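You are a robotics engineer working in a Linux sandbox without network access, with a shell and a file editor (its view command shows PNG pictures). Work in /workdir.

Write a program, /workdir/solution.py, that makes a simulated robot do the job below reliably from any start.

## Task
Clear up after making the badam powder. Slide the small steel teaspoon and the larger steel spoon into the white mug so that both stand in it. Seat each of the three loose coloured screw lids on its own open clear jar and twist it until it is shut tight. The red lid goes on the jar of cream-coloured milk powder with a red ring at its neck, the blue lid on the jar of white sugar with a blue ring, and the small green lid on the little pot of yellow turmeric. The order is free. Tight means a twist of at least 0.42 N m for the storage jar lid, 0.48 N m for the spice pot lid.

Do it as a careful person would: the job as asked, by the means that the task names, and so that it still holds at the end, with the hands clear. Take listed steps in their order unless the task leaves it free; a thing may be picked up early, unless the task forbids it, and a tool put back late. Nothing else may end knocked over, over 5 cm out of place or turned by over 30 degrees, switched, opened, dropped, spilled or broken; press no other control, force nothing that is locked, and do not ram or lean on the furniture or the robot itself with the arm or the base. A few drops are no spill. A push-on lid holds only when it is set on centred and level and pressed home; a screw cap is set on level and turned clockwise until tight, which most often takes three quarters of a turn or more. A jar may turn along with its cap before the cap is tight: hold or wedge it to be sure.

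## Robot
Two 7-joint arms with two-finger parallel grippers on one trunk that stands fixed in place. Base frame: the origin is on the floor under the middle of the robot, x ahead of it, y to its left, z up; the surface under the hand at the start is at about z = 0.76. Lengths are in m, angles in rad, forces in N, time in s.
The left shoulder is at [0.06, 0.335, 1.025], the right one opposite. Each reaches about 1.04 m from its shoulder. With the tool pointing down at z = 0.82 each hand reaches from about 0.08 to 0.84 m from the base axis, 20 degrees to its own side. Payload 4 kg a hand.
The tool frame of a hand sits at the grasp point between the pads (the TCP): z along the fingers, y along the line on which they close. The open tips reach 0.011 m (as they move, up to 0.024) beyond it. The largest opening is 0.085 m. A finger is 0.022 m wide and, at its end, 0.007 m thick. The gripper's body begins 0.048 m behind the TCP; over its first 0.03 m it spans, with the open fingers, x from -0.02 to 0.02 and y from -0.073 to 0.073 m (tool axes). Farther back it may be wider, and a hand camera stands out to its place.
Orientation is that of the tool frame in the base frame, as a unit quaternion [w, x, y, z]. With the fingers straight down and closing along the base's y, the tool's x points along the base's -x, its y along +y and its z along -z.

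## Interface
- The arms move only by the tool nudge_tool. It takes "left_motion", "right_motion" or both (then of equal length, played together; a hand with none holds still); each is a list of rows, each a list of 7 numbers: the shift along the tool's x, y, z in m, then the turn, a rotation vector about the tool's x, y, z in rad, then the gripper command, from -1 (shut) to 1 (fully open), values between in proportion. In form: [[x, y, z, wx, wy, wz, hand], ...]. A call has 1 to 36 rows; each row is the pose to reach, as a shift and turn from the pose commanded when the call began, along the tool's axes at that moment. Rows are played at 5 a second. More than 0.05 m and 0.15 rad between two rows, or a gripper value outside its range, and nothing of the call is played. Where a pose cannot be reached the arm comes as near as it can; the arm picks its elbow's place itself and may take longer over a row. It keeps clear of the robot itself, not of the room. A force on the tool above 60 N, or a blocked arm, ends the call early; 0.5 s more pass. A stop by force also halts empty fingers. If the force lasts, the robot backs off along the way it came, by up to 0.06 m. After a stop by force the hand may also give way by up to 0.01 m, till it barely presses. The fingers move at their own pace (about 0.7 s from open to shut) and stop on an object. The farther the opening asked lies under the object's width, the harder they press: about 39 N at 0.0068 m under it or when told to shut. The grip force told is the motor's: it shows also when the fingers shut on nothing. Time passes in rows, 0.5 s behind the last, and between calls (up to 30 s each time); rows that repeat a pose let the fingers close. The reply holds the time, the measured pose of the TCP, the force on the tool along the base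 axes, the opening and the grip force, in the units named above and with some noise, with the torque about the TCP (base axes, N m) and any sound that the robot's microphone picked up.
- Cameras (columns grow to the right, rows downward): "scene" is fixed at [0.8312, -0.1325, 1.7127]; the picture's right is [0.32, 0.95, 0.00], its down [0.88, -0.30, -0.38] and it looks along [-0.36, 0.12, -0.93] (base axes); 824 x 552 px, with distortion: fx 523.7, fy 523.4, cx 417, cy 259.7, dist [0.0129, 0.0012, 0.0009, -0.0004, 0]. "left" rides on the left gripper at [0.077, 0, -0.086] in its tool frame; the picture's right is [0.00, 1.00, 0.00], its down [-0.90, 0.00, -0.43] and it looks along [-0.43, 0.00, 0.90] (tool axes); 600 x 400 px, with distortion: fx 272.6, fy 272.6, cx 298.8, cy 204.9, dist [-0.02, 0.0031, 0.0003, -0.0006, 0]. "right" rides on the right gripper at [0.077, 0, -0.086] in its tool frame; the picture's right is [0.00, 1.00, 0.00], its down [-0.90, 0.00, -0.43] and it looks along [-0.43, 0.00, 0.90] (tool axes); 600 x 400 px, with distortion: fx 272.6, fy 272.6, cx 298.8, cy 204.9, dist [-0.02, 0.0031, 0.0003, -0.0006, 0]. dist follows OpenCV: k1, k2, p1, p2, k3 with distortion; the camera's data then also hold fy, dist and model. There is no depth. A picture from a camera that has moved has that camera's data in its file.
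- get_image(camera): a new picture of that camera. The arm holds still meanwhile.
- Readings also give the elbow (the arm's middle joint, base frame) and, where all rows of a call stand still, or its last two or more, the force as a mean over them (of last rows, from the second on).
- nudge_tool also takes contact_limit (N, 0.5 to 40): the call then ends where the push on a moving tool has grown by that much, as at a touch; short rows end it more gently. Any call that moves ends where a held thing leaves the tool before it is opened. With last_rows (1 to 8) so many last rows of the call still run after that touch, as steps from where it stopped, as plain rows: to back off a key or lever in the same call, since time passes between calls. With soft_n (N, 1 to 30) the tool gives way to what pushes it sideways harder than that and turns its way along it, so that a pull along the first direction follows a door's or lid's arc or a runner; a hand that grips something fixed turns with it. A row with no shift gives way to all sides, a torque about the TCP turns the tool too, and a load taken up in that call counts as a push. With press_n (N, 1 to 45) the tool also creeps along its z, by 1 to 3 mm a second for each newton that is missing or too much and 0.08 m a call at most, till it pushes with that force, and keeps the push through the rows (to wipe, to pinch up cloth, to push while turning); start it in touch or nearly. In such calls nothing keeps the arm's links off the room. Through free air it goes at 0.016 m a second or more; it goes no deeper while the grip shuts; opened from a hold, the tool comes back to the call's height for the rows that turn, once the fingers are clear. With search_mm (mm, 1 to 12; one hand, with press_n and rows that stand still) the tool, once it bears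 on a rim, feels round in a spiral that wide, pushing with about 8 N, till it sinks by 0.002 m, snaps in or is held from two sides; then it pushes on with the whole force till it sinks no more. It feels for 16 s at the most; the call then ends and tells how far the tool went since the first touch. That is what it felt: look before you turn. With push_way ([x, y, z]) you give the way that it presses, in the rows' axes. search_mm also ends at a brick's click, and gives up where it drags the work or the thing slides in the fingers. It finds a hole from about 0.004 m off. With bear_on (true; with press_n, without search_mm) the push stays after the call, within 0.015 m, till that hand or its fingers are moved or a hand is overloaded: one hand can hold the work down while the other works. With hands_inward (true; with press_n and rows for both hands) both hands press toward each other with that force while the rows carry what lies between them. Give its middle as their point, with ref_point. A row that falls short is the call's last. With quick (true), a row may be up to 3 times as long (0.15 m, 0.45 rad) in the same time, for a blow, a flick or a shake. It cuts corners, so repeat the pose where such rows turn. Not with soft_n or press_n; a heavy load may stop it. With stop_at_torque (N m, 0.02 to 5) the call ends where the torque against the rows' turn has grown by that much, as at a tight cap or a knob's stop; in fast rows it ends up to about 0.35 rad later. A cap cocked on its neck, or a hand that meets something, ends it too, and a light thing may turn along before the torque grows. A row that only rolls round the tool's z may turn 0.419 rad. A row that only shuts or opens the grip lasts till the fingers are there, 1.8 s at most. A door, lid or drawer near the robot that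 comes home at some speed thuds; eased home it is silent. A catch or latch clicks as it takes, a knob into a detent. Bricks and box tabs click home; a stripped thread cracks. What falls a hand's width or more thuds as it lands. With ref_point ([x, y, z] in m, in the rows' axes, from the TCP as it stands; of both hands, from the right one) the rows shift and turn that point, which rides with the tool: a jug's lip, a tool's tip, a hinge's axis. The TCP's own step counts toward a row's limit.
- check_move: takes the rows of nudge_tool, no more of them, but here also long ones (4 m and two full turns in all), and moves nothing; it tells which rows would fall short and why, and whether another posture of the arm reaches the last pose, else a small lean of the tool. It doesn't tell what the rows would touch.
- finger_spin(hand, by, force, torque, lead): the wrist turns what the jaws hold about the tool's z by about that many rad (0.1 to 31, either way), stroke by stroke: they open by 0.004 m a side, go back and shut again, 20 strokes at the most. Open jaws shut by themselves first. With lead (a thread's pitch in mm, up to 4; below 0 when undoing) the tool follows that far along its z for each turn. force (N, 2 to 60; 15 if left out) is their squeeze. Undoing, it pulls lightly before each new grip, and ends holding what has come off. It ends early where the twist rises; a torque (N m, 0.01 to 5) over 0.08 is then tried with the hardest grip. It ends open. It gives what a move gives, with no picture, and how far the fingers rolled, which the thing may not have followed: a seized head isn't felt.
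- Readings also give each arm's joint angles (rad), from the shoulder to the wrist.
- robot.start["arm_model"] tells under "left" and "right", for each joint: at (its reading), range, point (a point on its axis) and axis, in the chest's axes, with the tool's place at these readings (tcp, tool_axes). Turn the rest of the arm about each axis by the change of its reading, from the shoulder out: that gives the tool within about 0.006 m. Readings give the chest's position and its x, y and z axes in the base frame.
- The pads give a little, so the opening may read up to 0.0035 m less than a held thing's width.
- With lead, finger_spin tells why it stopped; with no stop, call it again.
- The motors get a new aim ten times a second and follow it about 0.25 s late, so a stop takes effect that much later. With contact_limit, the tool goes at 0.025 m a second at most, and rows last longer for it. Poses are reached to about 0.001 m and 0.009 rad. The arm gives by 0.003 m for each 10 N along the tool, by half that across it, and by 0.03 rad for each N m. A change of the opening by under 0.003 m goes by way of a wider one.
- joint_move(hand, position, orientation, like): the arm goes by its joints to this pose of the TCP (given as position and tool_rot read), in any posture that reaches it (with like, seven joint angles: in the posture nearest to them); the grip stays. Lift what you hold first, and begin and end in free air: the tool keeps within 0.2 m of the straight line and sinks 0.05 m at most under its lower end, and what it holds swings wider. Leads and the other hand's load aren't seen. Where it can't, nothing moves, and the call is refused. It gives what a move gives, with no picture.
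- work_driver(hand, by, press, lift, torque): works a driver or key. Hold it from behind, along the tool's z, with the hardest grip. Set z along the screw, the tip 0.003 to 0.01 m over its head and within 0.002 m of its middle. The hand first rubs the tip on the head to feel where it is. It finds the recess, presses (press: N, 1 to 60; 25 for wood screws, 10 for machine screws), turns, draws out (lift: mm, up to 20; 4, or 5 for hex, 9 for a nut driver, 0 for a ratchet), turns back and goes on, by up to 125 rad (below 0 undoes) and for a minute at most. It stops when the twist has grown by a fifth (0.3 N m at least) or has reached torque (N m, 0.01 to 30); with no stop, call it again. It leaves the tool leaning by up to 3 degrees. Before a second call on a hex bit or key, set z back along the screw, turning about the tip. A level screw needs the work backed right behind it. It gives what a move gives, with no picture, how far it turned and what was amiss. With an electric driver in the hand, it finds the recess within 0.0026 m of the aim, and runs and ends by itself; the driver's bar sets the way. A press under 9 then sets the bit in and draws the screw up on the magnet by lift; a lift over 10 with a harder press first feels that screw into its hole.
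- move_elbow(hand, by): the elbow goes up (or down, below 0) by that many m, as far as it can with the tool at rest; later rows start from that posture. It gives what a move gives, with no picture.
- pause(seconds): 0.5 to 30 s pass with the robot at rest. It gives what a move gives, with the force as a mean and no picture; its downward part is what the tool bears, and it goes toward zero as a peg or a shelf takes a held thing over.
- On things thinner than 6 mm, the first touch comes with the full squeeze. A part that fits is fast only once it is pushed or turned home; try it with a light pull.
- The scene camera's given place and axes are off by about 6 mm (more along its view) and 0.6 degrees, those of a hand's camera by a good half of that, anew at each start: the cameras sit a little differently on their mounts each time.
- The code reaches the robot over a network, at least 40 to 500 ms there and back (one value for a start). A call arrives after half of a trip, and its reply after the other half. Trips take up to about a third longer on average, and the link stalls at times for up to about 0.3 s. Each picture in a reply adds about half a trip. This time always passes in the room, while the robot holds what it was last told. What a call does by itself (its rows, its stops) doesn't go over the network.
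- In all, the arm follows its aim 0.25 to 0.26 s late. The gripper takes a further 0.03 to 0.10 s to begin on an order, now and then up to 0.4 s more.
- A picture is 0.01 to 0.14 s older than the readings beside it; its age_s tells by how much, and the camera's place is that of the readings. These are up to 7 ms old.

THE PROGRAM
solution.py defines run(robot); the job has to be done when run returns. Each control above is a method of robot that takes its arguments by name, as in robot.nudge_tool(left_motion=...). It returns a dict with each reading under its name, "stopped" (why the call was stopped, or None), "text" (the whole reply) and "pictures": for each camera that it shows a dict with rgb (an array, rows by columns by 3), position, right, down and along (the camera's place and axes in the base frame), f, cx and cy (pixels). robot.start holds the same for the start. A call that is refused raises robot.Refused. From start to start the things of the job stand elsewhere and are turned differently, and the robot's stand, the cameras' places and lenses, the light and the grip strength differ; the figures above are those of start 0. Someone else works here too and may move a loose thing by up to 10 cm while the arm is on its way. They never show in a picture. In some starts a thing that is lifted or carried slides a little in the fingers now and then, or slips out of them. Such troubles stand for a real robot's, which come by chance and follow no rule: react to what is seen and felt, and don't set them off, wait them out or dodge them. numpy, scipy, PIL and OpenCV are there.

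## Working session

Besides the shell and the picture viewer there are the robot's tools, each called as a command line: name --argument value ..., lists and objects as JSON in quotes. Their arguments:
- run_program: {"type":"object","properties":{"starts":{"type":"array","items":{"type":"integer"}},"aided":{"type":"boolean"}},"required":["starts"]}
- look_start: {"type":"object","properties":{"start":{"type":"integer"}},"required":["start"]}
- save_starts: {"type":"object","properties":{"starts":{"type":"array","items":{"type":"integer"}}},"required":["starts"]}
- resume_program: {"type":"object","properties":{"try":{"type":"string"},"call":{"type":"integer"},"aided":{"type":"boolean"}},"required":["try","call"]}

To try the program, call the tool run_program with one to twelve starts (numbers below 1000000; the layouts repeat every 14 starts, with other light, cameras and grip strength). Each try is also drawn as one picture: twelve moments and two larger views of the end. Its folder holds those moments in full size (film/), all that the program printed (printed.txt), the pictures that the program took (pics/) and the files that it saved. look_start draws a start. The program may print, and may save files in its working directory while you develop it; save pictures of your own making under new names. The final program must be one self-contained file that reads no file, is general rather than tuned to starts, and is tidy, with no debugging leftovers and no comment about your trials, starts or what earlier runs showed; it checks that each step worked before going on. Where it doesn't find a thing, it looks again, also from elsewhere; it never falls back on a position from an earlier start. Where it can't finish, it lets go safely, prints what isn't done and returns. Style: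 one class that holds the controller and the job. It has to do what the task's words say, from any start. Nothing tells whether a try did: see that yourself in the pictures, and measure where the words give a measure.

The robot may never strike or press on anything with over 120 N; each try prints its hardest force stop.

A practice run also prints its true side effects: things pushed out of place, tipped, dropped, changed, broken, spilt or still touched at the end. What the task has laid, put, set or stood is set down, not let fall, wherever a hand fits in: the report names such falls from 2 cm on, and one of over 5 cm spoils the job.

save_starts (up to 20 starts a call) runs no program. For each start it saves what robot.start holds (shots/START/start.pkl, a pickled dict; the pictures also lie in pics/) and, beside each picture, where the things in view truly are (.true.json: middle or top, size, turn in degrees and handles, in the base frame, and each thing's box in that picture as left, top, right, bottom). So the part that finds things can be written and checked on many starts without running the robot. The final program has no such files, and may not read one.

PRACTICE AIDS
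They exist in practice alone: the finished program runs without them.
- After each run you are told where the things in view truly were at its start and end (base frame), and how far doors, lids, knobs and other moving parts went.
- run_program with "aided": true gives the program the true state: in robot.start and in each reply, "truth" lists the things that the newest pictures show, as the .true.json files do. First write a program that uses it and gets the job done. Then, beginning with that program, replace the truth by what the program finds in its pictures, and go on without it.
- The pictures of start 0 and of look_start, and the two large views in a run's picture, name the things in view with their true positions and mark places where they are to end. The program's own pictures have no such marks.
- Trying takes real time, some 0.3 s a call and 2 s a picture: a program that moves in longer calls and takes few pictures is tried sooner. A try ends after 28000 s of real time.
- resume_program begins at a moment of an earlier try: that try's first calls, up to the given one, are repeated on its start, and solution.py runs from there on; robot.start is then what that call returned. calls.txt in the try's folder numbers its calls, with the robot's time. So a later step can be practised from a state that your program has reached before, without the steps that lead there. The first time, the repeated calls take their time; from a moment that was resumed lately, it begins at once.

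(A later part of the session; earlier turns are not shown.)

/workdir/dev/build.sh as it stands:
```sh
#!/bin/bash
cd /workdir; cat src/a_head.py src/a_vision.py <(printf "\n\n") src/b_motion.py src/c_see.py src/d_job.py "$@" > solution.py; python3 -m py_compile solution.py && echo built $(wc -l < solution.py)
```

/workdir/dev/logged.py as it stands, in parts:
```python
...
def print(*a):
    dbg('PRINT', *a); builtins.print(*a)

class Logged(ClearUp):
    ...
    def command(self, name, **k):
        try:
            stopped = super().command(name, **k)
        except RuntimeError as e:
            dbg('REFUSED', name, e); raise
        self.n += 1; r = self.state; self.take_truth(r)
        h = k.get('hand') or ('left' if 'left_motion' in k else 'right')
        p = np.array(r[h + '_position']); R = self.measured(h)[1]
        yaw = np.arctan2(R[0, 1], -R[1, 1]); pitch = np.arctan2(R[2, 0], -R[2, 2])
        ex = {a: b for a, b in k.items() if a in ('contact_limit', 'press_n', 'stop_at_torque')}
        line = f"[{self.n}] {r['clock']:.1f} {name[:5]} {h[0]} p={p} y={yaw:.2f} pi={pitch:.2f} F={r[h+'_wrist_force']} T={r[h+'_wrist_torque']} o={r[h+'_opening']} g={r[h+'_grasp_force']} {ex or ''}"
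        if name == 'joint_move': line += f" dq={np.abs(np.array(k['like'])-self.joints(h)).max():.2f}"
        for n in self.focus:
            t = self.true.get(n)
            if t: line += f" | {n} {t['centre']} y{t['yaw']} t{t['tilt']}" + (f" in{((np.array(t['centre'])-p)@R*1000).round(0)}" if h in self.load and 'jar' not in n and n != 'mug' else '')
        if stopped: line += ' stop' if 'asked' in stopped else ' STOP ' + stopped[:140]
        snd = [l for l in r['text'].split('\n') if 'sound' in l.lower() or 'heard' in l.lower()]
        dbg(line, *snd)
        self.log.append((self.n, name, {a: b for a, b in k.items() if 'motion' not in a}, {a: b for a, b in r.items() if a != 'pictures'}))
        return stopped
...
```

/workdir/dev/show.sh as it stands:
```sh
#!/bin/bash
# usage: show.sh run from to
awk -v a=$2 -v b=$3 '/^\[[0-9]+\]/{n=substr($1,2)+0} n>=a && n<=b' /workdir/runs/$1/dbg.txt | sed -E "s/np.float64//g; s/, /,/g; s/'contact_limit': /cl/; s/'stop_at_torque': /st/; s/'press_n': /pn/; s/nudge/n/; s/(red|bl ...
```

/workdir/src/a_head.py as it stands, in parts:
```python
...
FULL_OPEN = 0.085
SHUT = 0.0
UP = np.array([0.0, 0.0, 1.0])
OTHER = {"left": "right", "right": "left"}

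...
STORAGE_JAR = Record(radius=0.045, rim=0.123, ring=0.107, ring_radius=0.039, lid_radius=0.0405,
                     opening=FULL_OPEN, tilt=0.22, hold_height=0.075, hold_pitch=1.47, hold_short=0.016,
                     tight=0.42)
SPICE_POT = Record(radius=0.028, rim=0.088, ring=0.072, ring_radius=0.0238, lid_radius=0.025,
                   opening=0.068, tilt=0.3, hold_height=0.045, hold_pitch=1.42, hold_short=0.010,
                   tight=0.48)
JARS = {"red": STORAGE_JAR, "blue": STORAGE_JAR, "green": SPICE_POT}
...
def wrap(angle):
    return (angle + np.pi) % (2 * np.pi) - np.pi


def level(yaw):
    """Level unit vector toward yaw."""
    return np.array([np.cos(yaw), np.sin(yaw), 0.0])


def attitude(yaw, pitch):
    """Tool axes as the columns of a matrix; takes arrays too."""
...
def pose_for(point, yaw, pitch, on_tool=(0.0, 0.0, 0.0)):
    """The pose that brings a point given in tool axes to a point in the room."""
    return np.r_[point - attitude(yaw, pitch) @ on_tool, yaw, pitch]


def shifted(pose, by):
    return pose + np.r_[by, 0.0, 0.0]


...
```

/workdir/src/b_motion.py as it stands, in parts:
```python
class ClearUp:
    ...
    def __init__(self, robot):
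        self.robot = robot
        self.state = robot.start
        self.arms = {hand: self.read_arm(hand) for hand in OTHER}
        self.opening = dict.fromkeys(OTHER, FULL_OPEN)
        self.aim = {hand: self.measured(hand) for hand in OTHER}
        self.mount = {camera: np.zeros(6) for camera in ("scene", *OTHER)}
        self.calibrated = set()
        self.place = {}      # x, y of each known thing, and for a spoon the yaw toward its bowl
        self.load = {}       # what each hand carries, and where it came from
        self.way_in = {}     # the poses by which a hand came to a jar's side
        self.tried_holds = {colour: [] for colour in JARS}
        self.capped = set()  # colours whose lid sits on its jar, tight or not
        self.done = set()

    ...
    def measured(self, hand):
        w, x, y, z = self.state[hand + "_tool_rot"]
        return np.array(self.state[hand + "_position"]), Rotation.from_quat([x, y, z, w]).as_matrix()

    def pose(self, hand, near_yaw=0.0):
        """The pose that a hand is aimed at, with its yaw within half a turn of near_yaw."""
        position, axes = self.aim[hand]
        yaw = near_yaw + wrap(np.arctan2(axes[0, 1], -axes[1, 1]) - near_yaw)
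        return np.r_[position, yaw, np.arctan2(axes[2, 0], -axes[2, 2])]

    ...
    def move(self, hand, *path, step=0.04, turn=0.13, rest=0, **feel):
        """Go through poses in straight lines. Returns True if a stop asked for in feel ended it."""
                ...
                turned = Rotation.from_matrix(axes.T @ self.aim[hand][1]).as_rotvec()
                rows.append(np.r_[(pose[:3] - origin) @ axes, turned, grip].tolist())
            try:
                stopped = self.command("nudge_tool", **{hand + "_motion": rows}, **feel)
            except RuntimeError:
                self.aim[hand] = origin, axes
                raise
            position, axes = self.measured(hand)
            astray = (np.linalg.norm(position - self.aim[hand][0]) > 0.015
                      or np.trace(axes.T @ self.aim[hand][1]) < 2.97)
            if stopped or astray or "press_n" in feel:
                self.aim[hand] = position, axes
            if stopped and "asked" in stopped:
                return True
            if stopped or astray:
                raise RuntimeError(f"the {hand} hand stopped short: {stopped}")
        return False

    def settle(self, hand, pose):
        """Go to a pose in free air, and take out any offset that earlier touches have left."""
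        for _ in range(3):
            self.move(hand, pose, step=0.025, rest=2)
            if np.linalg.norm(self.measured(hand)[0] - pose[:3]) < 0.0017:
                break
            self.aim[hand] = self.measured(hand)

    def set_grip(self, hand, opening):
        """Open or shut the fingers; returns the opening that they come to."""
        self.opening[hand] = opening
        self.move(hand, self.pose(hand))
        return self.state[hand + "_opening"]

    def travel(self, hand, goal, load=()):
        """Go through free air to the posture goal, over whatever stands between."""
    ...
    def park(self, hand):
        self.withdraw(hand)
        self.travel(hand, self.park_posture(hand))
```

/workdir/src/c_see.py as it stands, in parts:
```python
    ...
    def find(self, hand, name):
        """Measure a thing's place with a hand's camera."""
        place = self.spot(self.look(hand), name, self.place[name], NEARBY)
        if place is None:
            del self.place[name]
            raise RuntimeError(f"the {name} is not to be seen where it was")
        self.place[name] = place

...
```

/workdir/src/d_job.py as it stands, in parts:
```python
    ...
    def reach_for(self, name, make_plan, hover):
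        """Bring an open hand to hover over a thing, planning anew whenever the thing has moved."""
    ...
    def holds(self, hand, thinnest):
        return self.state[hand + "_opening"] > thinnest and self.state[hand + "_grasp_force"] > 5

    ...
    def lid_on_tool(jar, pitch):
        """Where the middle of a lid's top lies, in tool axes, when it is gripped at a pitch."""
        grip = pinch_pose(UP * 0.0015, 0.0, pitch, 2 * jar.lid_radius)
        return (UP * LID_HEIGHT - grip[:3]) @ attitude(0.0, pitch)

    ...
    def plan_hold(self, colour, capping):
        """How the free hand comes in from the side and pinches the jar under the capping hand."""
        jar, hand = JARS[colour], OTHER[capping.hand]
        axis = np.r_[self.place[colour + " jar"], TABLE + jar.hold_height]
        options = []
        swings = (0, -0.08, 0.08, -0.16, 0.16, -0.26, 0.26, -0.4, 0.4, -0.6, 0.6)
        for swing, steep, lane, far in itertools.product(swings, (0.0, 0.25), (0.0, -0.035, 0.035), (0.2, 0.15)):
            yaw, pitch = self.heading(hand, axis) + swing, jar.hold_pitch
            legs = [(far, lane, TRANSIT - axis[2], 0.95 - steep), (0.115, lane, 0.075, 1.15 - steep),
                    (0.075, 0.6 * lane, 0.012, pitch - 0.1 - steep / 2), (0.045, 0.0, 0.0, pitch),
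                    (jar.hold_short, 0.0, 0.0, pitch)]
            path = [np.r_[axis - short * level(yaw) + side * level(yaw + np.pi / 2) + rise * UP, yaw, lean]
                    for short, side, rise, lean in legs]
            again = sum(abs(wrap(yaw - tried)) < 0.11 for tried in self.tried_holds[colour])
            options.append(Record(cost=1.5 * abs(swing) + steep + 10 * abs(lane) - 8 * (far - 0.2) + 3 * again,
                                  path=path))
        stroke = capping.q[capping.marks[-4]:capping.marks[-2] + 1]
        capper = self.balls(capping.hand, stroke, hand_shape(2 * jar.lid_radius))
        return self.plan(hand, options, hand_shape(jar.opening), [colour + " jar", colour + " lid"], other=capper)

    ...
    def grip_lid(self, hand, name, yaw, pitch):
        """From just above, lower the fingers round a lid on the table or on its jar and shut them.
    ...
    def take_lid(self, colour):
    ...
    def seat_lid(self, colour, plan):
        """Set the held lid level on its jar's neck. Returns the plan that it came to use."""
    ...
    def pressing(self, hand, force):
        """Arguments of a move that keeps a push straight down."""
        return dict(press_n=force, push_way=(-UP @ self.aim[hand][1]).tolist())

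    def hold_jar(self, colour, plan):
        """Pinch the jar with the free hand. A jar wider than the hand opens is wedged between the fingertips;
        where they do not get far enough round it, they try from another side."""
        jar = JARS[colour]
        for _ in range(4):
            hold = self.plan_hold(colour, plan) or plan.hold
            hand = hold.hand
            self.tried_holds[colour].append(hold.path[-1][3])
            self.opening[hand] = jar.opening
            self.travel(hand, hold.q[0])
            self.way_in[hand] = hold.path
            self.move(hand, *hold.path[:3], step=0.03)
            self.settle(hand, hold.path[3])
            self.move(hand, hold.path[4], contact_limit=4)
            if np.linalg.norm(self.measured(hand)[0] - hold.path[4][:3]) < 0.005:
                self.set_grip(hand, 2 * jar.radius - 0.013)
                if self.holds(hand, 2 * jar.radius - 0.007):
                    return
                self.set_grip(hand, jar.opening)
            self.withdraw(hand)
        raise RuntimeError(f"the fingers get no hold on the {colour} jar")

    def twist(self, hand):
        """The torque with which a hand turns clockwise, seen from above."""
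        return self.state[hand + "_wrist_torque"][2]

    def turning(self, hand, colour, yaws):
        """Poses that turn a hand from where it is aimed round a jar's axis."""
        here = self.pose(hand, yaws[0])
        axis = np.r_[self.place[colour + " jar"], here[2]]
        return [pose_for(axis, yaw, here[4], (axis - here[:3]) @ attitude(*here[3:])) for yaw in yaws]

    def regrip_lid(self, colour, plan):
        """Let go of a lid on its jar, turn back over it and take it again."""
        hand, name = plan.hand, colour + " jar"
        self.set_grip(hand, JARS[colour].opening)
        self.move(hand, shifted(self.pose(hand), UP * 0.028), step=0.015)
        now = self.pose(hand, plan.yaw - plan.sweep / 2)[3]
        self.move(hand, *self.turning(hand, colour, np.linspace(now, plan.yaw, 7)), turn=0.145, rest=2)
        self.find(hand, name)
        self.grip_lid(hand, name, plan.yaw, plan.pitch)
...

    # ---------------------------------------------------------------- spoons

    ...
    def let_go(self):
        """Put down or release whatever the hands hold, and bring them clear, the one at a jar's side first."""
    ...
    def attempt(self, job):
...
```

```bash
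cd /workdir; dev/show.sh 019_start0 0 100 | grep -v "spot .* err \["; cat runs/019_start0/printed.txt | tail; ls runs/019_start0/pics
```

```text
[1] picture scene
[2] 117.1 n r p=[.6704 .0068 .886 ] y=-.84 pi=.01 F=[2.2,-.7,12.6] T=[-.23,.12,.07] o=.0814 g=39.0 {st.15,pn12} | lid[.671,.006,.88] y115 t0 | jar[.672,.006,.822] y-100 t0
[3] 118.7 n r p=[.6677 .0073 .8753] y=-.84 pi=.00 F=[-.2,.0,.8] T=[-.01,-.02,.04] o=.0851 g=.0 | lid[.671,.006,.88] y115 t0 | jar[.671,.006,.821] y-100 t0
[4] 119.7 n r p=[.6678 .0072 .9051] y=-.84 pi=.00 F=[.0,-.8,-.3] T=[-.02,.01,-.03] o=.0851 g=.0 | lid[.671,.006,.88] y115 t0 | jar[.671,.006,.821] y-100 t0
[5] 125.7 n r p=[.6655 .0059 .9039] y=1.85 pi=.01 F=[-.4,1.0,-.6] T=[.03,.0,.03] o=.0851 g=.1 | lid[.671,.006,.88] y115 t0 | jar[.671,.006,.821] y-100 t0
[6] picture right
[7] 127.1 n r p=[.6692 .0074 .8976] y=1.85 pi=.00 F=[-.3,.2,-.6] T=[.03,.01,-.01] o=.0851 g=.2 | lid[.671,.006,.88] y115 t0 | jar[.671,.006,.821] y-100 t0
[8] 128.3 n r p=[.6717 .0073 .907 ] y=1.85 pi=.00 F=[-.3,.4,-.2] T=[-.02,.04,-.01] o=.0851 g=.0 | lid[.671,.006,.88] y115 t0 | jar[.671,.006,.821] y-100 t0
[9] 129.7 n r p=[.6709 .0074 .886 ] y=1.85 pi=.00 F=[.2,.2,.7] T=[-.03,.0,.02] o=.0851 g=.0 {cl3} | lid[.671,.006,.88] y115 t0 | jar[.671,.006,.821] y-100 t0
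[10] 131.2 n r p=[.6709 .0075 .8866] y=1.85 pi=.00 F=[.4,.2,.4] T=[.0,.01,.03] o=.0811 g=38.4 | lid[.671,.006,.88] y115 t0 | jar[.671,.006,.821] y-100 t0
[11] 139.2 n r p=[.6725 .007 .8855] y=-.84 pi=.00 F=[-.2,-.9,12.7] T=[-.23,.16,.12] o=.0811 g=38.1 {st.15,pn12} | lid[.672,.008,.879] y-39 t0 | jar[.672,.008,.821] y-156 t0
[12] 14.9 n r p=[.6708 .0065 .8748] y=-.84 pi=-.00 F=[-.6,-.9,.9] T=[.0,-.01,.0] o=.0851 g=.0 | lid[.671,.008,.879] y-39 t0 | jar[.671,.008,.821] y-156 t0
[13] 141.8 n r p=[.6696 .0057 .9035] y=-.84 pi=-.00 F=[-.6,-.2,1.1] T=[.0,.01,-.01] o=.0851 g=.0 | lid[.671,.008,.879] y-39 t0 | jar[.671,.008,.821] y-156 t0
[14] 147.8 n r p=[.6674 .0074 .904 ] y=1.85 pi=.01 F=[-1.2,-.5,.5] T=[.0,-.01,-.02] o=.0851 g=.1 | lid[.671,.008,.879] y-39 t0 | jar[.671,.008,.821] y-156 t0
[15] picture right
[16] 149.2 n r p=[.67 .0101 .8958] y=1.85 pi=.00 F=[-.4,.3,.8] T=[.02,-.01,.0] o=.0851 g=.1 | lid[.671,.008,.879] y-39 t0 | jar[.671,.008,.821] y-156 t0
[17] 15.3 n r p=[.6712 .0095 .9077] y=1.86 pi=-.00 F=[-1.0,-.4,-.1] T=[-.05,-.01,.01] o=.0851 g=.1 | lid[.671,.008,.879] y-39 t0 | jar[.671,.008,.821] y-156 t0
[18] 151.7 n r p=[.6712 .0082 .8876] y=1.86 pi=-.00 F=[-.4,-.2,-.4] T=[.0,-.01,.0] o=.0851 g=.1 {cl3} | lid[.671,.008,.879] y-39 t0 | jar[.671,.008,.821] y-156 t0
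[19] 153.4 n r p=[.6715 .0084 .8887] y=1.86 pi=-.00 F=[.6,.4,1.6] T=[-.01,.01,-.02] o=.0813 g=39.3 | lid[.671,.008,.879] y-39 t0 | jar[.671,.008,.821] y-156 t0
[20] 164.2 n r p=[.6721 .0076 .8886] y=-.84 pi=.01 F=[.0,-2.2,12.7] T=[-.17,.24,.12] o=.0813 g=39.0 {st.15,pn12} | lid[.672,.008,.879] y166 t0 | jar[.672,.008,.821] y49 t0
[21] 165.9 n r p=[.6707 .009 .8792] y=-.84 pi=.00 F=[-.5,.2,.1] T=[.0,-.02,.0] o=.0851 g=.1 | lid[.672,.008,.879] y166 t0 | jar[.672,.008,.821] y49 t0
[22] 166.9 n r p=[.671 .0081 .9074] y=-.84 pi=.00 F=[.2,-.3,-.1] T=[.02,-.02,-.03] o=.0851 g=.0 | lid[.672,.008,.879] y166 t0 | jar[.672,.008,.821] y49 t0
[23] 172.9 n r p=[.6701 .0126 .9067] y=1.85 pi=.02 F=[.2,-.7,.3] T=[.01,.0,-.01] o=.0851 g=.1 | lid[.672,.008,.879] y166 t0 | jar[.672,.008,.821] y49 t0
[24] picture right
[25] 174.2 n r p=[.6696 .0109 .8963] y=1.85 pi=.01 F=[-.5,-.4,.7] T=[.03,-.04,-.02] o=.0851 g=.1 | lid[.672,.008,.879] y166 t0 | jar[.672,.008,.821] y49 t0
[26] 175.4 n r p=[.6719 .0098 .9082] y=1.85 pi=-.01 F=[-.9,.6,.6] T=[-.01,.0,.02] o=.0851 g=.0 | lid[.672,.008,.879] y166 t0 | jar[.672,.008,.821] y49 t0
[27] 176.8 n r p=[.6728 .0088 .8876] y=1.85 pi=-.01 F=[-.5,-.6,.0] T=[.01,-.01,.02] o=.0851 g=.0 {cl3} | lid[.672,.008,.879] y166 t0 | jar[.672,.008,.821] y49 t0
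[28] 178.7 n r p=[.6726 .0088 .8889] y=1.85 pi=-.01 F=[.2,-.9,2.5] T=[.01,.03,.03] o=.0812 g=38.2 | lid[.673,.008,.879] y166 t0 | jar[.673,.008,.821] y49 t0
--- press 5
[29] 18.1 n r p=[.6726 .0088 .8889] y=1.85 pi=-.00 F=[.0,.5,5.0] T=[-.02,.07,.01] o=.0812 g=38.5 {pn5} | lid[.673,.008,.879] y166 t0 | jar[.673,.008,.821] y49 t0
[30] 182.1 n r p=[.6725 .0086 .8889] y=1.66 pi=-.00 F=[.2,.4,5.0] T=[-.07,.07,.04] o=.0812 g=38.5 {pn5} | lid[.673,.008,.879] y154 t0 | jar[.673,.008,.821] y38 t0
 l: p=[.3098 .4527 1.06 ] F=[.3,-.3,.1] T=[-.01,-.02,.05] r: p=[.6725 .0086 .8889] F=[.2,.4,5.0] T=[-.07,.07,.04]
--- press 10
[31] 183.4 n r p=[.6725 .0085 .8889] y=1.65 pi=-.00 F=[-.1,.4,9.9] T=[-.05,.18,.06] o=.0812 g=38.6 {pn10} | lid[.673,.008,.879] y154 t0 | jar[.673,.008,.821] y38 t0
[32] 185.4 n r p=[.6722 .0081 .8888] y=1.46 pi=.00 F=[.3,-2.0,8.7] T=[-.03,.18,.04] o=.0812 g=38.2 {pn10} | lid[.672,.007,.879] y143 t0 | jar[.672,.007,.821] y27 t0
 l: p=[.3097 .4526 1.06 ] F=[-.2,-.4,-.6] T=[.03,.0,-.03] r: p=[.6722 .0081 .8888] F=[.3,-2.0,8.7] T=[-.03,.18,.04]
--- press 20
[33] 186.8 n r p=[.6724 .0084 .8887] y=1.46 pi=.00 F=[-1.6,-4.3,19.6] T=[-.05,.46,.04] o=.0812 g=38.7 {pn20} | lid[.672,.008,.879] y143 t0 | jar[.672,.008,.821] y27 t0
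[34] 188.8 n r p=[.6732 .0103 .8887] y=1.26 pi=.01 F=[-1.6,-.8,19.2] T=[-.1,.13,.22] o=.0812 g=38.5 {pn20} | lid[.673,.01,.879] y132 t0 | jar[.673,.01,.821] y18 t0
 l: p=[.3094 .4526 1.0601] F=[-.4,-.5,-.2] T=[.01,-.02,.01] r: p=[.6732 .0103 .8887] F=[-1.6,-.8,19.2] T=[-.1,.13,.22]
--- press 30
[35] 19.2 n r p=[.6735 .0104 .8884] y=1.26 pi=.02 F=[-3.0,-1.6,28.4] T=[.02,.14,.06] o=.0812 g=38.9 {pn30} | lid[.673,.01,.879] y132 t0 | jar[.673,.01,.821] y17 t0
[36] 192.1 n r p=[.6751 .0114 .8853] y=1.07 pi=.02 F=[-.1,.9,28.4] T=[.01,.07,.18] o=.0812 g=39.0 {pn30} | lid[.675,.011,.879] y121 t0 | jar[.675,.011,.821] y9 t0
 l: p=[.3092 .4527 1.0602] F=[.3,-.2,-.7] T=[.0,.01,-.02] r: p=[.6751 .0114 .8853] F=[-.1,.9,28.4] T=[.01,.07,.18]
[37] 193.5 n r p=[.6738 .0091 .8857] y=1.06 pi=.00 F=[1.7,1.3,5.6] T=[-.08,-.29,.04] o=.0812 g=38.4 {pn3} | lid[.673,.009,.879] y121 t1 | jar[.673,.009,.822] y9 t1
[38] 194.7 n r p=[.6728 .0086 .8813] y=1.06 pi=-.01 F=[.6,-.4,.6] T=[-.01,.02,.01] o=.0852 g=.0 | lid[.673,.009,.879] y121 t0 | jar[.673,.009,.821] y9 t0
[39] 195.7 n r p=[.6718 .0081 .9092] y=1.06 pi=-.01 F=[-1.0,.0,.2] T=[.01,-.01,.0] o=.0852 g=.0 | lid[.673,.009,.879] y121 t0 | jar[.673,.009,.821] y9 t0
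[40] 198.1 n r p=[.6718 .0089 .9086] y=1.19 pi=-.01 F=[-.1,-.1,.3] T=[-.01,.02,.0] o=.0852 g=.2 | lid[.673,.009,.879] y121 t0 | jar[.673,.009,.821] y9 t0
[41] picture right
[42] 199.4 n r p=[.6719 .0107 .902 ] y=1.19 pi=-.01 F=[.1,-.1,-.1] T=[-.01,.01,.02] o=.0852 g=.0 | lid[.673,.009,.879] y121 t0 | jar[.673,.009,.821] y9 t0
[43] 20.6 n r p=[.6738 .0102 .9073] y=1.20 pi=.00 F=[.1,.0,.2] T=[.0,.02,.01] o=.0852 g=.0 | lid[.673,.009,.879] y121 t0 | jar[.673,.009,.821] y9 t0
[44] 201.9 n r p=[.6746 .0091 .8858] y=1.20 pi=.00 F=[-.3,.2,.0] T=[.01,.02,.0] o=.0852 g=.1 {cl3} | lid[.673,.009,.879] y121 t0 | jar[.673,.009,.821] y9 t0
[45] 203.4 n r p=[.6745 .009 .8864] y=1.20 pi=.00 F=[.6,-.1,2.7] T=[-.02,.01,-.02] o=.0803 g=38.8 | lid[.674,.009,.879] y121 t0 | jar[.674,.009,.821] y9 t0
presser yaw -.48650649046857924
[46] 204.4 n r p=[.6743 .0091 .8854] y=1.20 pi=.00 F=[-.8,.3,-.5] T=[-.05,-.01,-.03] o=.0852 g=.0 | lid[.674,.009,.879] y121 t0 | jar[.674,.009,.821] y9 t0
[47] 205.5 n r p=[.6734 .0101 .9138] y=1.20 pi=.00 F=[-.5,-1.3,-.2] T=[-.04,-.01,.03] o=.0852 g=.0 | lid[.674,.009,.879] y121 t0 | jar[.674,.009,.821] y9 t0
[48] 206.3 n r p=[.6734 .01 .9145] y=1.20 pi=.00 F=[.3,.2,.5] T=[.0,.0,-.02] o=.0852 g=.0 | lid[.674,.009,.879] y121 t0 | jar[.674,.009,.821] y9 t0
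[49] 207.8 n r p=[.6727 .0089 .9425] y=1.20 pi=.00 F=[.4,-.1,-.4] T=[-.02,-.03,-.04] o=.0852 g=.0 | lid[.674,.009,.879] y121 t0 | jar[.674,.009,.821] y9 t0
[50] 212.7 n r p=[.6721 .0096 .9418] y=-.13 pi=.00 F=[.0,-.7,.6] T=[-.03,-.02,.01] o=.0852 g=.1 | lid[.674,.009,.879] y121 t0 | jar[.674,.009,.821] y9 t0
[51] picture right
[52] 214.3 n r p=[.6755 .0072 .907 ] y=-.13 pi=-.01 F=[-.1,.1,.4] T=[.02,.02,-.03] o=.0852 g=.1 | lid[.674,.009,.879] y121 t0 | jar[.674,.009,.821] y9 t0
[53] 215.5 n r p=[.6756 .009 .9073] y=-.14 pi=-.00 F=[.3,.6,.2] T=[.05,.0,.03] o=.0852 g=.0 | lid[.674,.009,.879] y121 t0 | jar[.674,.009,.821] y9 t0
[54] 217.1 n r p=[.6746 .0092 .8871] y=-.14 pi=-.00 F=[-.3,.1,.6] T=[-.03,.01,-.01] o=.0852 g=.1 {cl3} | lid[.674,.009,.879] y121 t0 | jar[.674,.009,.821] y9 t0
[55] 218.6 n r p=[.6754 .009 .8885] y=-.14 pi=.00 F=[-.4,.9,2.3] T=[.02,.01,.0] o=.0804 g=38.5 | lid[.674,.009,.879] y121 t0 | jar[.674,.009,.821] y9 t0
[56] 219.9 n l p=[.3097 .4526 1.06 ] y=-.00 pi=.25 F=[-.4,.1,.2] T=[-.03,.02,-.04] o=.0045 g=.1 | lid[.674,.009,.879] y121 t0 | jar[.674,.009,.821] y9 t0
[ True]
[57] 225.5 joint l p=[.5472 .0772 .9699] y=-.49 pi=1.00 F=[.5,.3,-.1] T=[.04,.04,-.01] o=.0045 g=.0 dq=.01 | lid[.674,.009,.879] y121 t0 | jar[.674,.009,.821] y9 t0
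[58] 227.1 n l p=[.5986 .0494 .9174] y=-.49 pi=1.30 F=[.2,-1.0,-.2] T=[-.05,-.05,-.03] o=.0045 g=.0 | lid[.674,.009,.879] y121 t0 | jar[.674,.009,.821] y9 t0
[59] 228.6 n l p=[.653 .0211 .912 ] y=-.49 pi=1.30 F=[.2,.2,.3] T=[.02,-.01,.01] o=.0045 g=.2 | lid[.674,.009,.879] y121 t0 | jar[.674,.009,.821] y9 t0
[60] picture scene
[61] picture left
[62] 23.4 n l p=[.6541 .0205 .9038] y=-.49 pi=1.30 F=[.2,-1.1,-.3] T=[.0,-.02,-.02] o=.0038 g=.0 {cl3} | lid[.674,.009,.879] y121 t0 | jar[.674,.009,.821] y9 t0 stop
 l: p=[.6541 .0205 .9038] F=[.2,-1.1,-.3] T=[.0,-.02,-.02] r: p=[.6753 .009 .8885] F=[1.3,-.3,.8] T=[.03,-.03,-.02]
--- presser 20
[63] 232.0 n l p=[.6544 .0206 .9026] y=-.49 pi=1.33 F=[-5.4,2.4,18.2] T=[-.12,-.26,-.01] o=.0 g=28.7 {pn20} | lid[.674,.009,.879] y121 t0 | jar[.674,.009,.821] y9 t0
 l: p=[.6544 .0206 .9026] F=[-5.4,2.4,18.2] T=[-.12,-.26,-.01] r: p=[.6756 .0086 .8884] F=[3.8,.6,-.3] T=[.05,.05,-.01]
[64] 233.5 n r p=[.6767 .0081 .8882] y=-.21 pi=.00 F=[3.0,-2.4,-.2] T=[-.01,.0,.18] o=.0804 g=38.3 | lid[.676,.008,.879] y117 t0 | jar[.676,.008,.821] y5 t0
 l: p=[.6561 .0198 .9024] F=[-2.8,1.8,19.9] T=[-.15,-.3,-.03] r: p=[.6767 .0081 .8882] F=[3.0,-2.4,-.2] T=[-.01,.0,.18]
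[65] 235.1 n r p=[.6765 .0077 .8882] y=-.29 pi=.00 F=[1.9,-1.7,-.6] T=[.02,.04,.16] o=.0804 g=38.7 | lid[.676,.008,.879] y112 t0 | jar[.676,.008,.821] y0 t0
 l: p=[.6562 .0196 .9024] F=[-2.6,2.1,19.3] T=[-.17,-.28,-.04] r: p=[.6765 .0077 .8882] F=[1.9,-1.7,-.6] T=[.02,.04,.16]
[66] 236.7 n r p=[.6761 .0075 .8883] y=-.37 pi=.00 F=[2.0,-.9,-.4] T=[.07,.05,.18] o=.0804 g=38.3 | lid[.675,.008,.879] y107 t0 | jar[.675,.008,.821] y-4 t0
 l: p=[.6561 .0195 .9024] F=[-2.7,1.3,19.2] T=[-.14,-.29,-.03] r: p=[.6761 .0075 .8883] F=[2.0,-.9,-.4] T=[.07,.05,.18]
[67] 238.3 n r p=[.6757 .0073 .8883] y=-.45 pi=.00 F=[2.0,-2.8,-.4] T=[.01,.07,.13] o=.0804 g=38.1 | lid[.675,.008,.879] y103 t0 | jar[.675,.008,.821] y-9 t0
 l: p=[.656 .0194 .9024] F=[-3.5,1.2,19.6] T=[-.17,-.31,-.02] r: p=[.6757 .0073 .8883] F=[2.0,-2.8,-.4] T=[.01,.07,.13]
--- presser 40
[68] 239.8 n l p=[.656 .0196 .9012] y=-.49 pi=1.38 F=[-8.1,4.5,39.3] T=[-.32,-.61,-.05] o=.0 g=28.9 {pn40} | lid[.675,.007,.879] y103 t0 | jar[.675,.008,.821] y-9 t0
 l: p=[.656 .0196 .9012] F=[-8.1,4.5,39.3] T=[-.32,-.61,-.05] r: p=[.6761 .007 .8882] F=[4.2,-2.1,-1.3] T=[.08,.13,.09]
[69] 241.4 n r p=[.6768 .0068 .8882] y=-.53 pi=.00 F=[4.4,-2.4,-.3] T=[.03,.07,.3] o=.0804 g=38.8 | lid[.676,.007,.879] y98 t0 | jar[.676,.007,.821] y-11 t0
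 l: p=[.6569 .0192 .9013] F=[-7.2,5.1,37.6] T=[-.32,-.57,-.03] r: p=[.6768 .0068 .8882] F=[4.4,-2.4,-.3] T=[.03,.07,.3]
[70] 243.0 n r p=[.6767 .0058 .8881] y=-.61 pi=.00 F=[5.2,-2.9,.7] T=[.08,.09,.29] o=.0804 g=38.2 | lid[.676,.006,.879] y94 t0 | jar[.676,.006,.821] y-15 t0
 l: p=[.657 .0185 .9013] F=[-6.5,3.3,39.0] T=[-.32,-.64,-.05] r: p=[.6767 .0058 .8881] F=[5.2,-2.9,.7] T=[.08,.09,.29]
[71] 244.6 n r p=[.6767 .0057 .8881] y=-.69 pi=.00 F=[4.6,-2.0,-.4] T=[.03,.06,.31] o=.0804 g=38.0 | lid[.676,.006,.879] y89 t0 | jar[.676,.006,.821] y-19 t0
 l: p=[.6573 .0184 .9013] F=[-5.5,2.2,38.4] T=[-.35,-.61,-.06] r: p=[.6767 .0057 .8881] F=[4.6,-2.0,-.4] T=[.03,.06,.31]
[72] 246.2 n r p=[.6764 .0056 .8881] y=-.77 pi=.00 F=[5.2,-2.5,-.3] T=[.05,.07,.36] o=.0804 g=37.9 | lid[.676,.006,.879] y85 t0 | jar[.676,.006,.821] y-23 t0
 l: p=[.6574 .0183 .9013] F=[-5.8,3.2,38.6] T=[-.33,-.6,-.04] r: p=[.6764 .0056 .8881] F=[5.2,-2.5,-.3] T=[.05,.07,.36]
[73] picture scene
[74] picture left
069_scene.json
069_scene.png
076_right.json
076_right.png
087_right.json
087_right.png
098_right.json
098_right.png
117_right.json
117_right.png
128_right.json
128_right.png
139_scene.json
139_scene.png
140_left.json
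140_left.png
153_scene.json
153_scene.png
154_left.json
154_left.png
```

```bash
cd /workdir; python3 - <<'EOF'
import re
p='src/d_job.py'; s=open(p).read()
a=s.index("    def hold_jar(self"); b=s.index("    # ---------------------------------------------------------------- spoons")
new='''    def hold_jar(self, colour, plan):
        """Pinch the jar with the free hand; if it is too wide for that, set the open fingertips against it."""
        jar = JARS[colour]
        plan.hold = self.plan_hold(colour, plan) or plan.hold
        hand, path = plan.hold.hand, plan.hold.path
        self.opening[hand] = jar.opening
        self.travel(hand, plan.hold.q[0])
        self.way_in[hand] = path
        self.move(hand, *path[:3], step=0.03)
        self.settle(hand, path[3])
        self.move(hand, path[4], contact_limit=3)
        if np.linalg.norm(self.measured(hand)[0] - path[4][:3]) > 0.014:
            raise RuntimeError(f"the fingers do not get round the {colour} jar")
        if not jar.wedged:
            self.set_grip(hand, SHUT)
            if not self.holds(hand, 2 * jar.radius - 0.007):
                raise RuntimeError(f"the fingers get no hold on the {colour} jar")

    def wedge(self, colour, plan, force):
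        """Draw a wide jar by its lid into the V between the other hand's fingertips, until it bears with a force."""
        outward = level(plan.hold.path[-1][3])
        for _ in range(5 * JARS[colour].wedged):
            pushes = [np.dot(self.state[hand + "_wrist_force"], outward) for hand in (plan.hand, plan.hold.hand)]
            missing = force - (pushes[0] - pushes[1]) / 2
            if abs(missing) < 1.2:
                break
            step = np.clip(missing * GIVE, -0.008, 0.008)
            self.move(plan.hand, shifted(self.pose(plan.hand), -step * outward), step=0.003, rest=2)

    def twist(self, colour, plan):
        """The torque with which a hand turns a lid clockwise about its middle."""
        lever = self.aim[plan.hand][1] @ self.lid_on_tool(JARS[colour], plan.pitch)
        torque, force = (self.state[f"{plan.hand}_wrist_{kind}"] for kind in ("torque", "force"))
        return torque[2] - np.cross(lever, force)[2]

    def turning(self, colour, plan, turns):
        """Poses that turn a hand clockwise, from where it is aimed, round the middle of the lid in it."""
        here, on_tool = self.pose(plan.hand), self.lid_on_tool(JARS[colour], plan.pitch)
        middle = here[:3] + attitude(*here[3:]) @ on_tool
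        return [pose_for(middle, here[3] - turn, here[4], on_tool) for turn in turns]

    def regrip_lid(self, colour, plan, yaw):
        """Let go of a lid on its jar, turn to a yaw over it and take it again."""
        hand, name = plan.hand, colour + " jar"
        self.wedge(colour, plan, 0)
        self.set_grip(hand, JARS[colour].opening)
        self.move(hand, shifted(self.pose(hand), UP * 0.028), step=0.015)
        now = self.pose(hand, plan.yaw - plan.sweep / 2)[3]
        self.move(hand, *self.turning(colour, plan, np.linspace(0, now - yaw, 7)), turn=0.145, rest=2)
        self.find(hand, name)
        self.grip_lid(hand, name, yaw, plan.pitch)

    def screw_lid(self, colour, plan):
        """Turn the seated lid clockwise, stroke by stroke, until it begins to bind."""
        for _ in range(int(3 * np.pi / plan.sweep) + 1):
            self.wedge(colour, plan, 5)
            arc = self.turning(colour, plan, np.arange(0.1, plan.sweep + 0.01, 0.1))
            if self.move(plan.hand, *arc, stop_at_torque=0.17, **self.pressing(plan.hand, 5)):
                return
            self.regrip_lid(colour, plan, plan.yaw)
        raise RuntimeError(f"the {colour} lid turns without binding")

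    def tighten_lid(self, colour, plan):
        """Turn on in small steps until the measured twist is safely above what counts as tight.

        For this the fingers close along the line of the other hand, where they bear a push best.
        """
        hand, tight = plan.hand, JARS[colour].tight
        middle = plan.yaw - plan.sweep / 2
        across = middle + wrap(2 * (plan.hold.path[-1][3] - middle) + np.pi) / 2
        self.regrip_lid(colour, plan, np.clip(across + 0.2, plan.yaw - plan.sweep + 0.5, plan.yaw))
        twists, turned = [0.0], 0.0
        while turned < 0.9:
            self.wedge(colour, plan, 11)
            more = np.clip((tight + 0.14 - twists[-1]) / 2.4, 0.035, 0.12)
            self.move(hand, *self.turning(colour, plan, [more]), turn=0.045, rest=2)
            twists.append(self.twist(colour, plan))
            turned += more * (twists[-1] > 0.15) + 0.01
            if twists[-1] > tight + 0.14 or np.mean(twists[-3:]) > tight + 0.07:
                return
        raise RuntimeError(f"the {colour} lid or its jar slips before it is tight")

    def release_jar(self, colour, plan):
        """Ease the forces between the hands, then take them off one after the other."""
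        hand, holder = plan.hand, plan.hold.hand
        self.move(hand, *self.turning(colour, plan, [-0.08 * max(0.0, self.twist(colour, plan))]), rest=2)
        self.wedge(colour, plan, 0)
        self.set_grip(holder, JARS[colour].opening)
        self.move(holder, plan.hold.path[3], step=0.005)
        self.set_grip(hand, JARS[colour].opening)
        self.park(holder)
        self.move(hand, shifted(self.pose(hand), UP * 0.04), step=0.015, rest=2)

    def close_jar(self, colour):
        name = colour + " jar"
        if colour in self.capped:
            plan = self.reach_for(name, self.plan_lid, hover=0.035)
            self.grip_lid(plan.hand, name, plan.yaw, plan.pitch)
        else:
            plan = self.seat_lid(colour, self.take_lid(colour))
        self.hold_jar(colour, plan)
        try:
            self.screw_lid(colour, plan)
            self.tighten_lid(colour, plan)
        finally:
            self.release_jar(colour, plan)
        self.find(plan.hand, name)
        self.done.add(colour)

'''
s=s[:a]+new+s[b:]
s=s.replace('''            again = sum(abs(wrap(yaw - tried)) < 0.11 for tried in self.tried_holds[colour])
            options.append(Record(cost=1.5 * abs(swing) + steep + 10 * abs(lane) - 8 * (far - 0.2) + 3 * again,
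                                  path=path))
''','''            options.append(Record(cost=1.5 * abs(swing) + steep + 10 * abs(lane) - 8 * (far - 0.2), path=path))
''')
open(p,'w').write(s)
p='src/b_motion.py'; s=open(p).read()
s=s.replace("        self.tried_holds = {colour: [] for colour in JARS}\n","")
s=s.replace("self.aim[hand][0]) > 0.015\n","self.aim[hand][0]) > 0.025\n")
open(p,'w').write(s)
p='src/a_head.py'; s=open(p).read()
s=s.replace("hold_height=0.075, hold_pitch=1.47, hold_short=0.016,\n                     tight=0.42)","hold_height=0.082, hold_pitch=1.47, hold_short=0.014,\n                     wedged=True, tight=0.42)")
s=s.replace("                   tight=0.48)","                   wedged=False, tight=0.48)")
s=s.replace("SHUT = 0.0\n","SHUT = 0.0\nGIVE = 0.0012         # how far two hands give, together, for each newton between them\n")
open(p,'w').write(s)
p='dev/logged.py'; s=open(p).read()
s=s.replace("        if name == 'joint_move': line","        o = OTHER[h]\n        if o in self.way_in: line += f\" oF={r[o+'_wrist_force']} oT={r[o+'_wrist_torque'][2]} oo={r[o+'_opening']}\"\n        if name == 'joint_move': line")
open(p,'w').write(s)
EOF
cat > dev/y2.py <<'EOF'

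def run(robot):
    b = Logged(robot)
    b.survey0 = b.survey
    b.let_go()
    for job in ('red', 'blue', 'green'):
        try: b.attempt(job)
        except RuntimeError as e: print('Setback', e)
        b.let_go()
EOF
dev/build.sh dev/logged.py dev/y2.py
```

```text
built 1303
```

run_program --starts '[0,3]' --aided true

```text
start 0: the program ran to its end; ended at 229 s after 109 calls; force stops 0; side effects: none; picture: runs/020_start0/film.png
truly, at the start (base frame, m): teaspoon middle [0.587, -0.018, 0.767], turned -85.0 degrees; mug top [0.878, 0.071, 0.767], turned 170.0 degrees; spoon middle [0.484, 0.117, 0.769], turned -168.0 degrees; storage jar middle [0.67, 0.0, 0.821], turned -90.0 degrees; storage jar middle [0.68, 0.2, 0.821], turned -90.0 degrees; spice pot middle [0.645, -0.185, 0.804], turned 155.0 degrees; storage jar lid middle [0.5, -0.12, 0.767], turned -90.0 degrees; spice pot lid middle [0.55, -0.27, 0.767], turned -90.0 degrees; storage jar lid middle [0.53, 0.3, 0.767], turned -90.0 degrees; big grinder jar lid middle [0.721, -0.346, 0.78], turned -70.0 degrees; mug middle [0.86, 0.074, 0.807], turned 170.0 degrees
truly, at the end (base frame, m): teaspoon middle [0.587, -0.018, 0.767], turned -85.0 degrees; mug top [0.878, 0.071, 0.767], turned 170.0 degrees; spoon middle [0.484, 0.117, 0.769], turned -168.0 degrees; storage jar middle [0.67, 0.0, 0.821], turned -90.0 degrees; storage jar middle [0.681, 0.204, 0.821], turned -86.0 degrees; spice pot middle [0.645, -0.185, 0.804], turned 155.0 degrees; spice pot lid middle [0.55, -0.27, 0.767], turned -90.0 degrees
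truly, parts that move: kitchen scale tare button slides from 0 (shut) to 2 (open) mm: -0 at the start, -0 to -0 on the way, -0 at the end; dial turns from 0 (shut) to 355 (open) degrees: 0 at the start, 0 to 0 on the way, 0 at the end
Setback the red lid did not keep still for the right camera
Setback the blue jar is not to be seen where it was
Setback no way was found to handle the green lid

start 3: the program ran to its end; ended at 384 s after 209 calls; force stops 0; side effects: none; picture: runs/020_start3/film.png
truly, at the start (base frame, m): teaspoon middle [0.378, 0.178, 0.767], turned -135.0 degrees; mug top [0.862, 0.039, 0.767], turned 120.0 degrees; spoon middle [0.356, 0.368, 0.769], turned -87.0 degrees; storage jar middle [0.62, 0.0, 0.821], turned -90.0 degrees; storage jar middle [0.63, 0.2, 0.821], turned -90.0 degrees; spice pot middle [0.586, -0.149, 0.804], turned -52.0 degrees; storage jar lid middle [0.48, 0.3, 0.767], turned -90.0 degrees; storage jar lid middle [0.45, -0.12, 0.767], turned -90.0 degrees; spice pot lid middle [0.5, -0.27, 0.767], turned -90.0 degrees; big grinder jar lid middle [0.671, -0.346, 0.78], turned -70.0 degrees
truly, at the end (base frame, m): teaspoon middle [0.378, 0.178, 0.767], turned -135.0 degrees; mug top [0.862, 0.039, 0.767], turned 120.0 degrees; spoon middle [0.356, 0.368, 0.769], turned -87.0 degrees; storage jar middle [0.618, 0.005, 0.821], turned -92.0 degrees; storage jar middle [0.629, 0.203, 0.821], turned -84.0 degrees; spice pot middle [0.59, -0.141, 0.804], turned -55.0 degrees; storage jar lid middle [0.629, 0.203, 0.879], turned 15.0 degrees; dial middle [0.67, -0.525, 0.808], turned to 0.0 degrees (shut 0.0, open 355.0)
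truly, parts that move: dial turns from 0 (shut) to 355 (open) degrees: 0 at the start, 0 to 0 on the way, 0 at the end; kitchen scale tare button slides from 0 (shut) to 2 (open) mm: -0 at the start, -0 to -0 on the way, -0 at the end; mixer speed dial turns from 0 (shut) to 120 (open) degrees: 0 at the start, 0 to 0 on the way, 0 at the end; mixer pulse button slides from 0 (shut) to 4 (open) mm: -0 at the start, -0 to -0 on the way, -0 at the end
```

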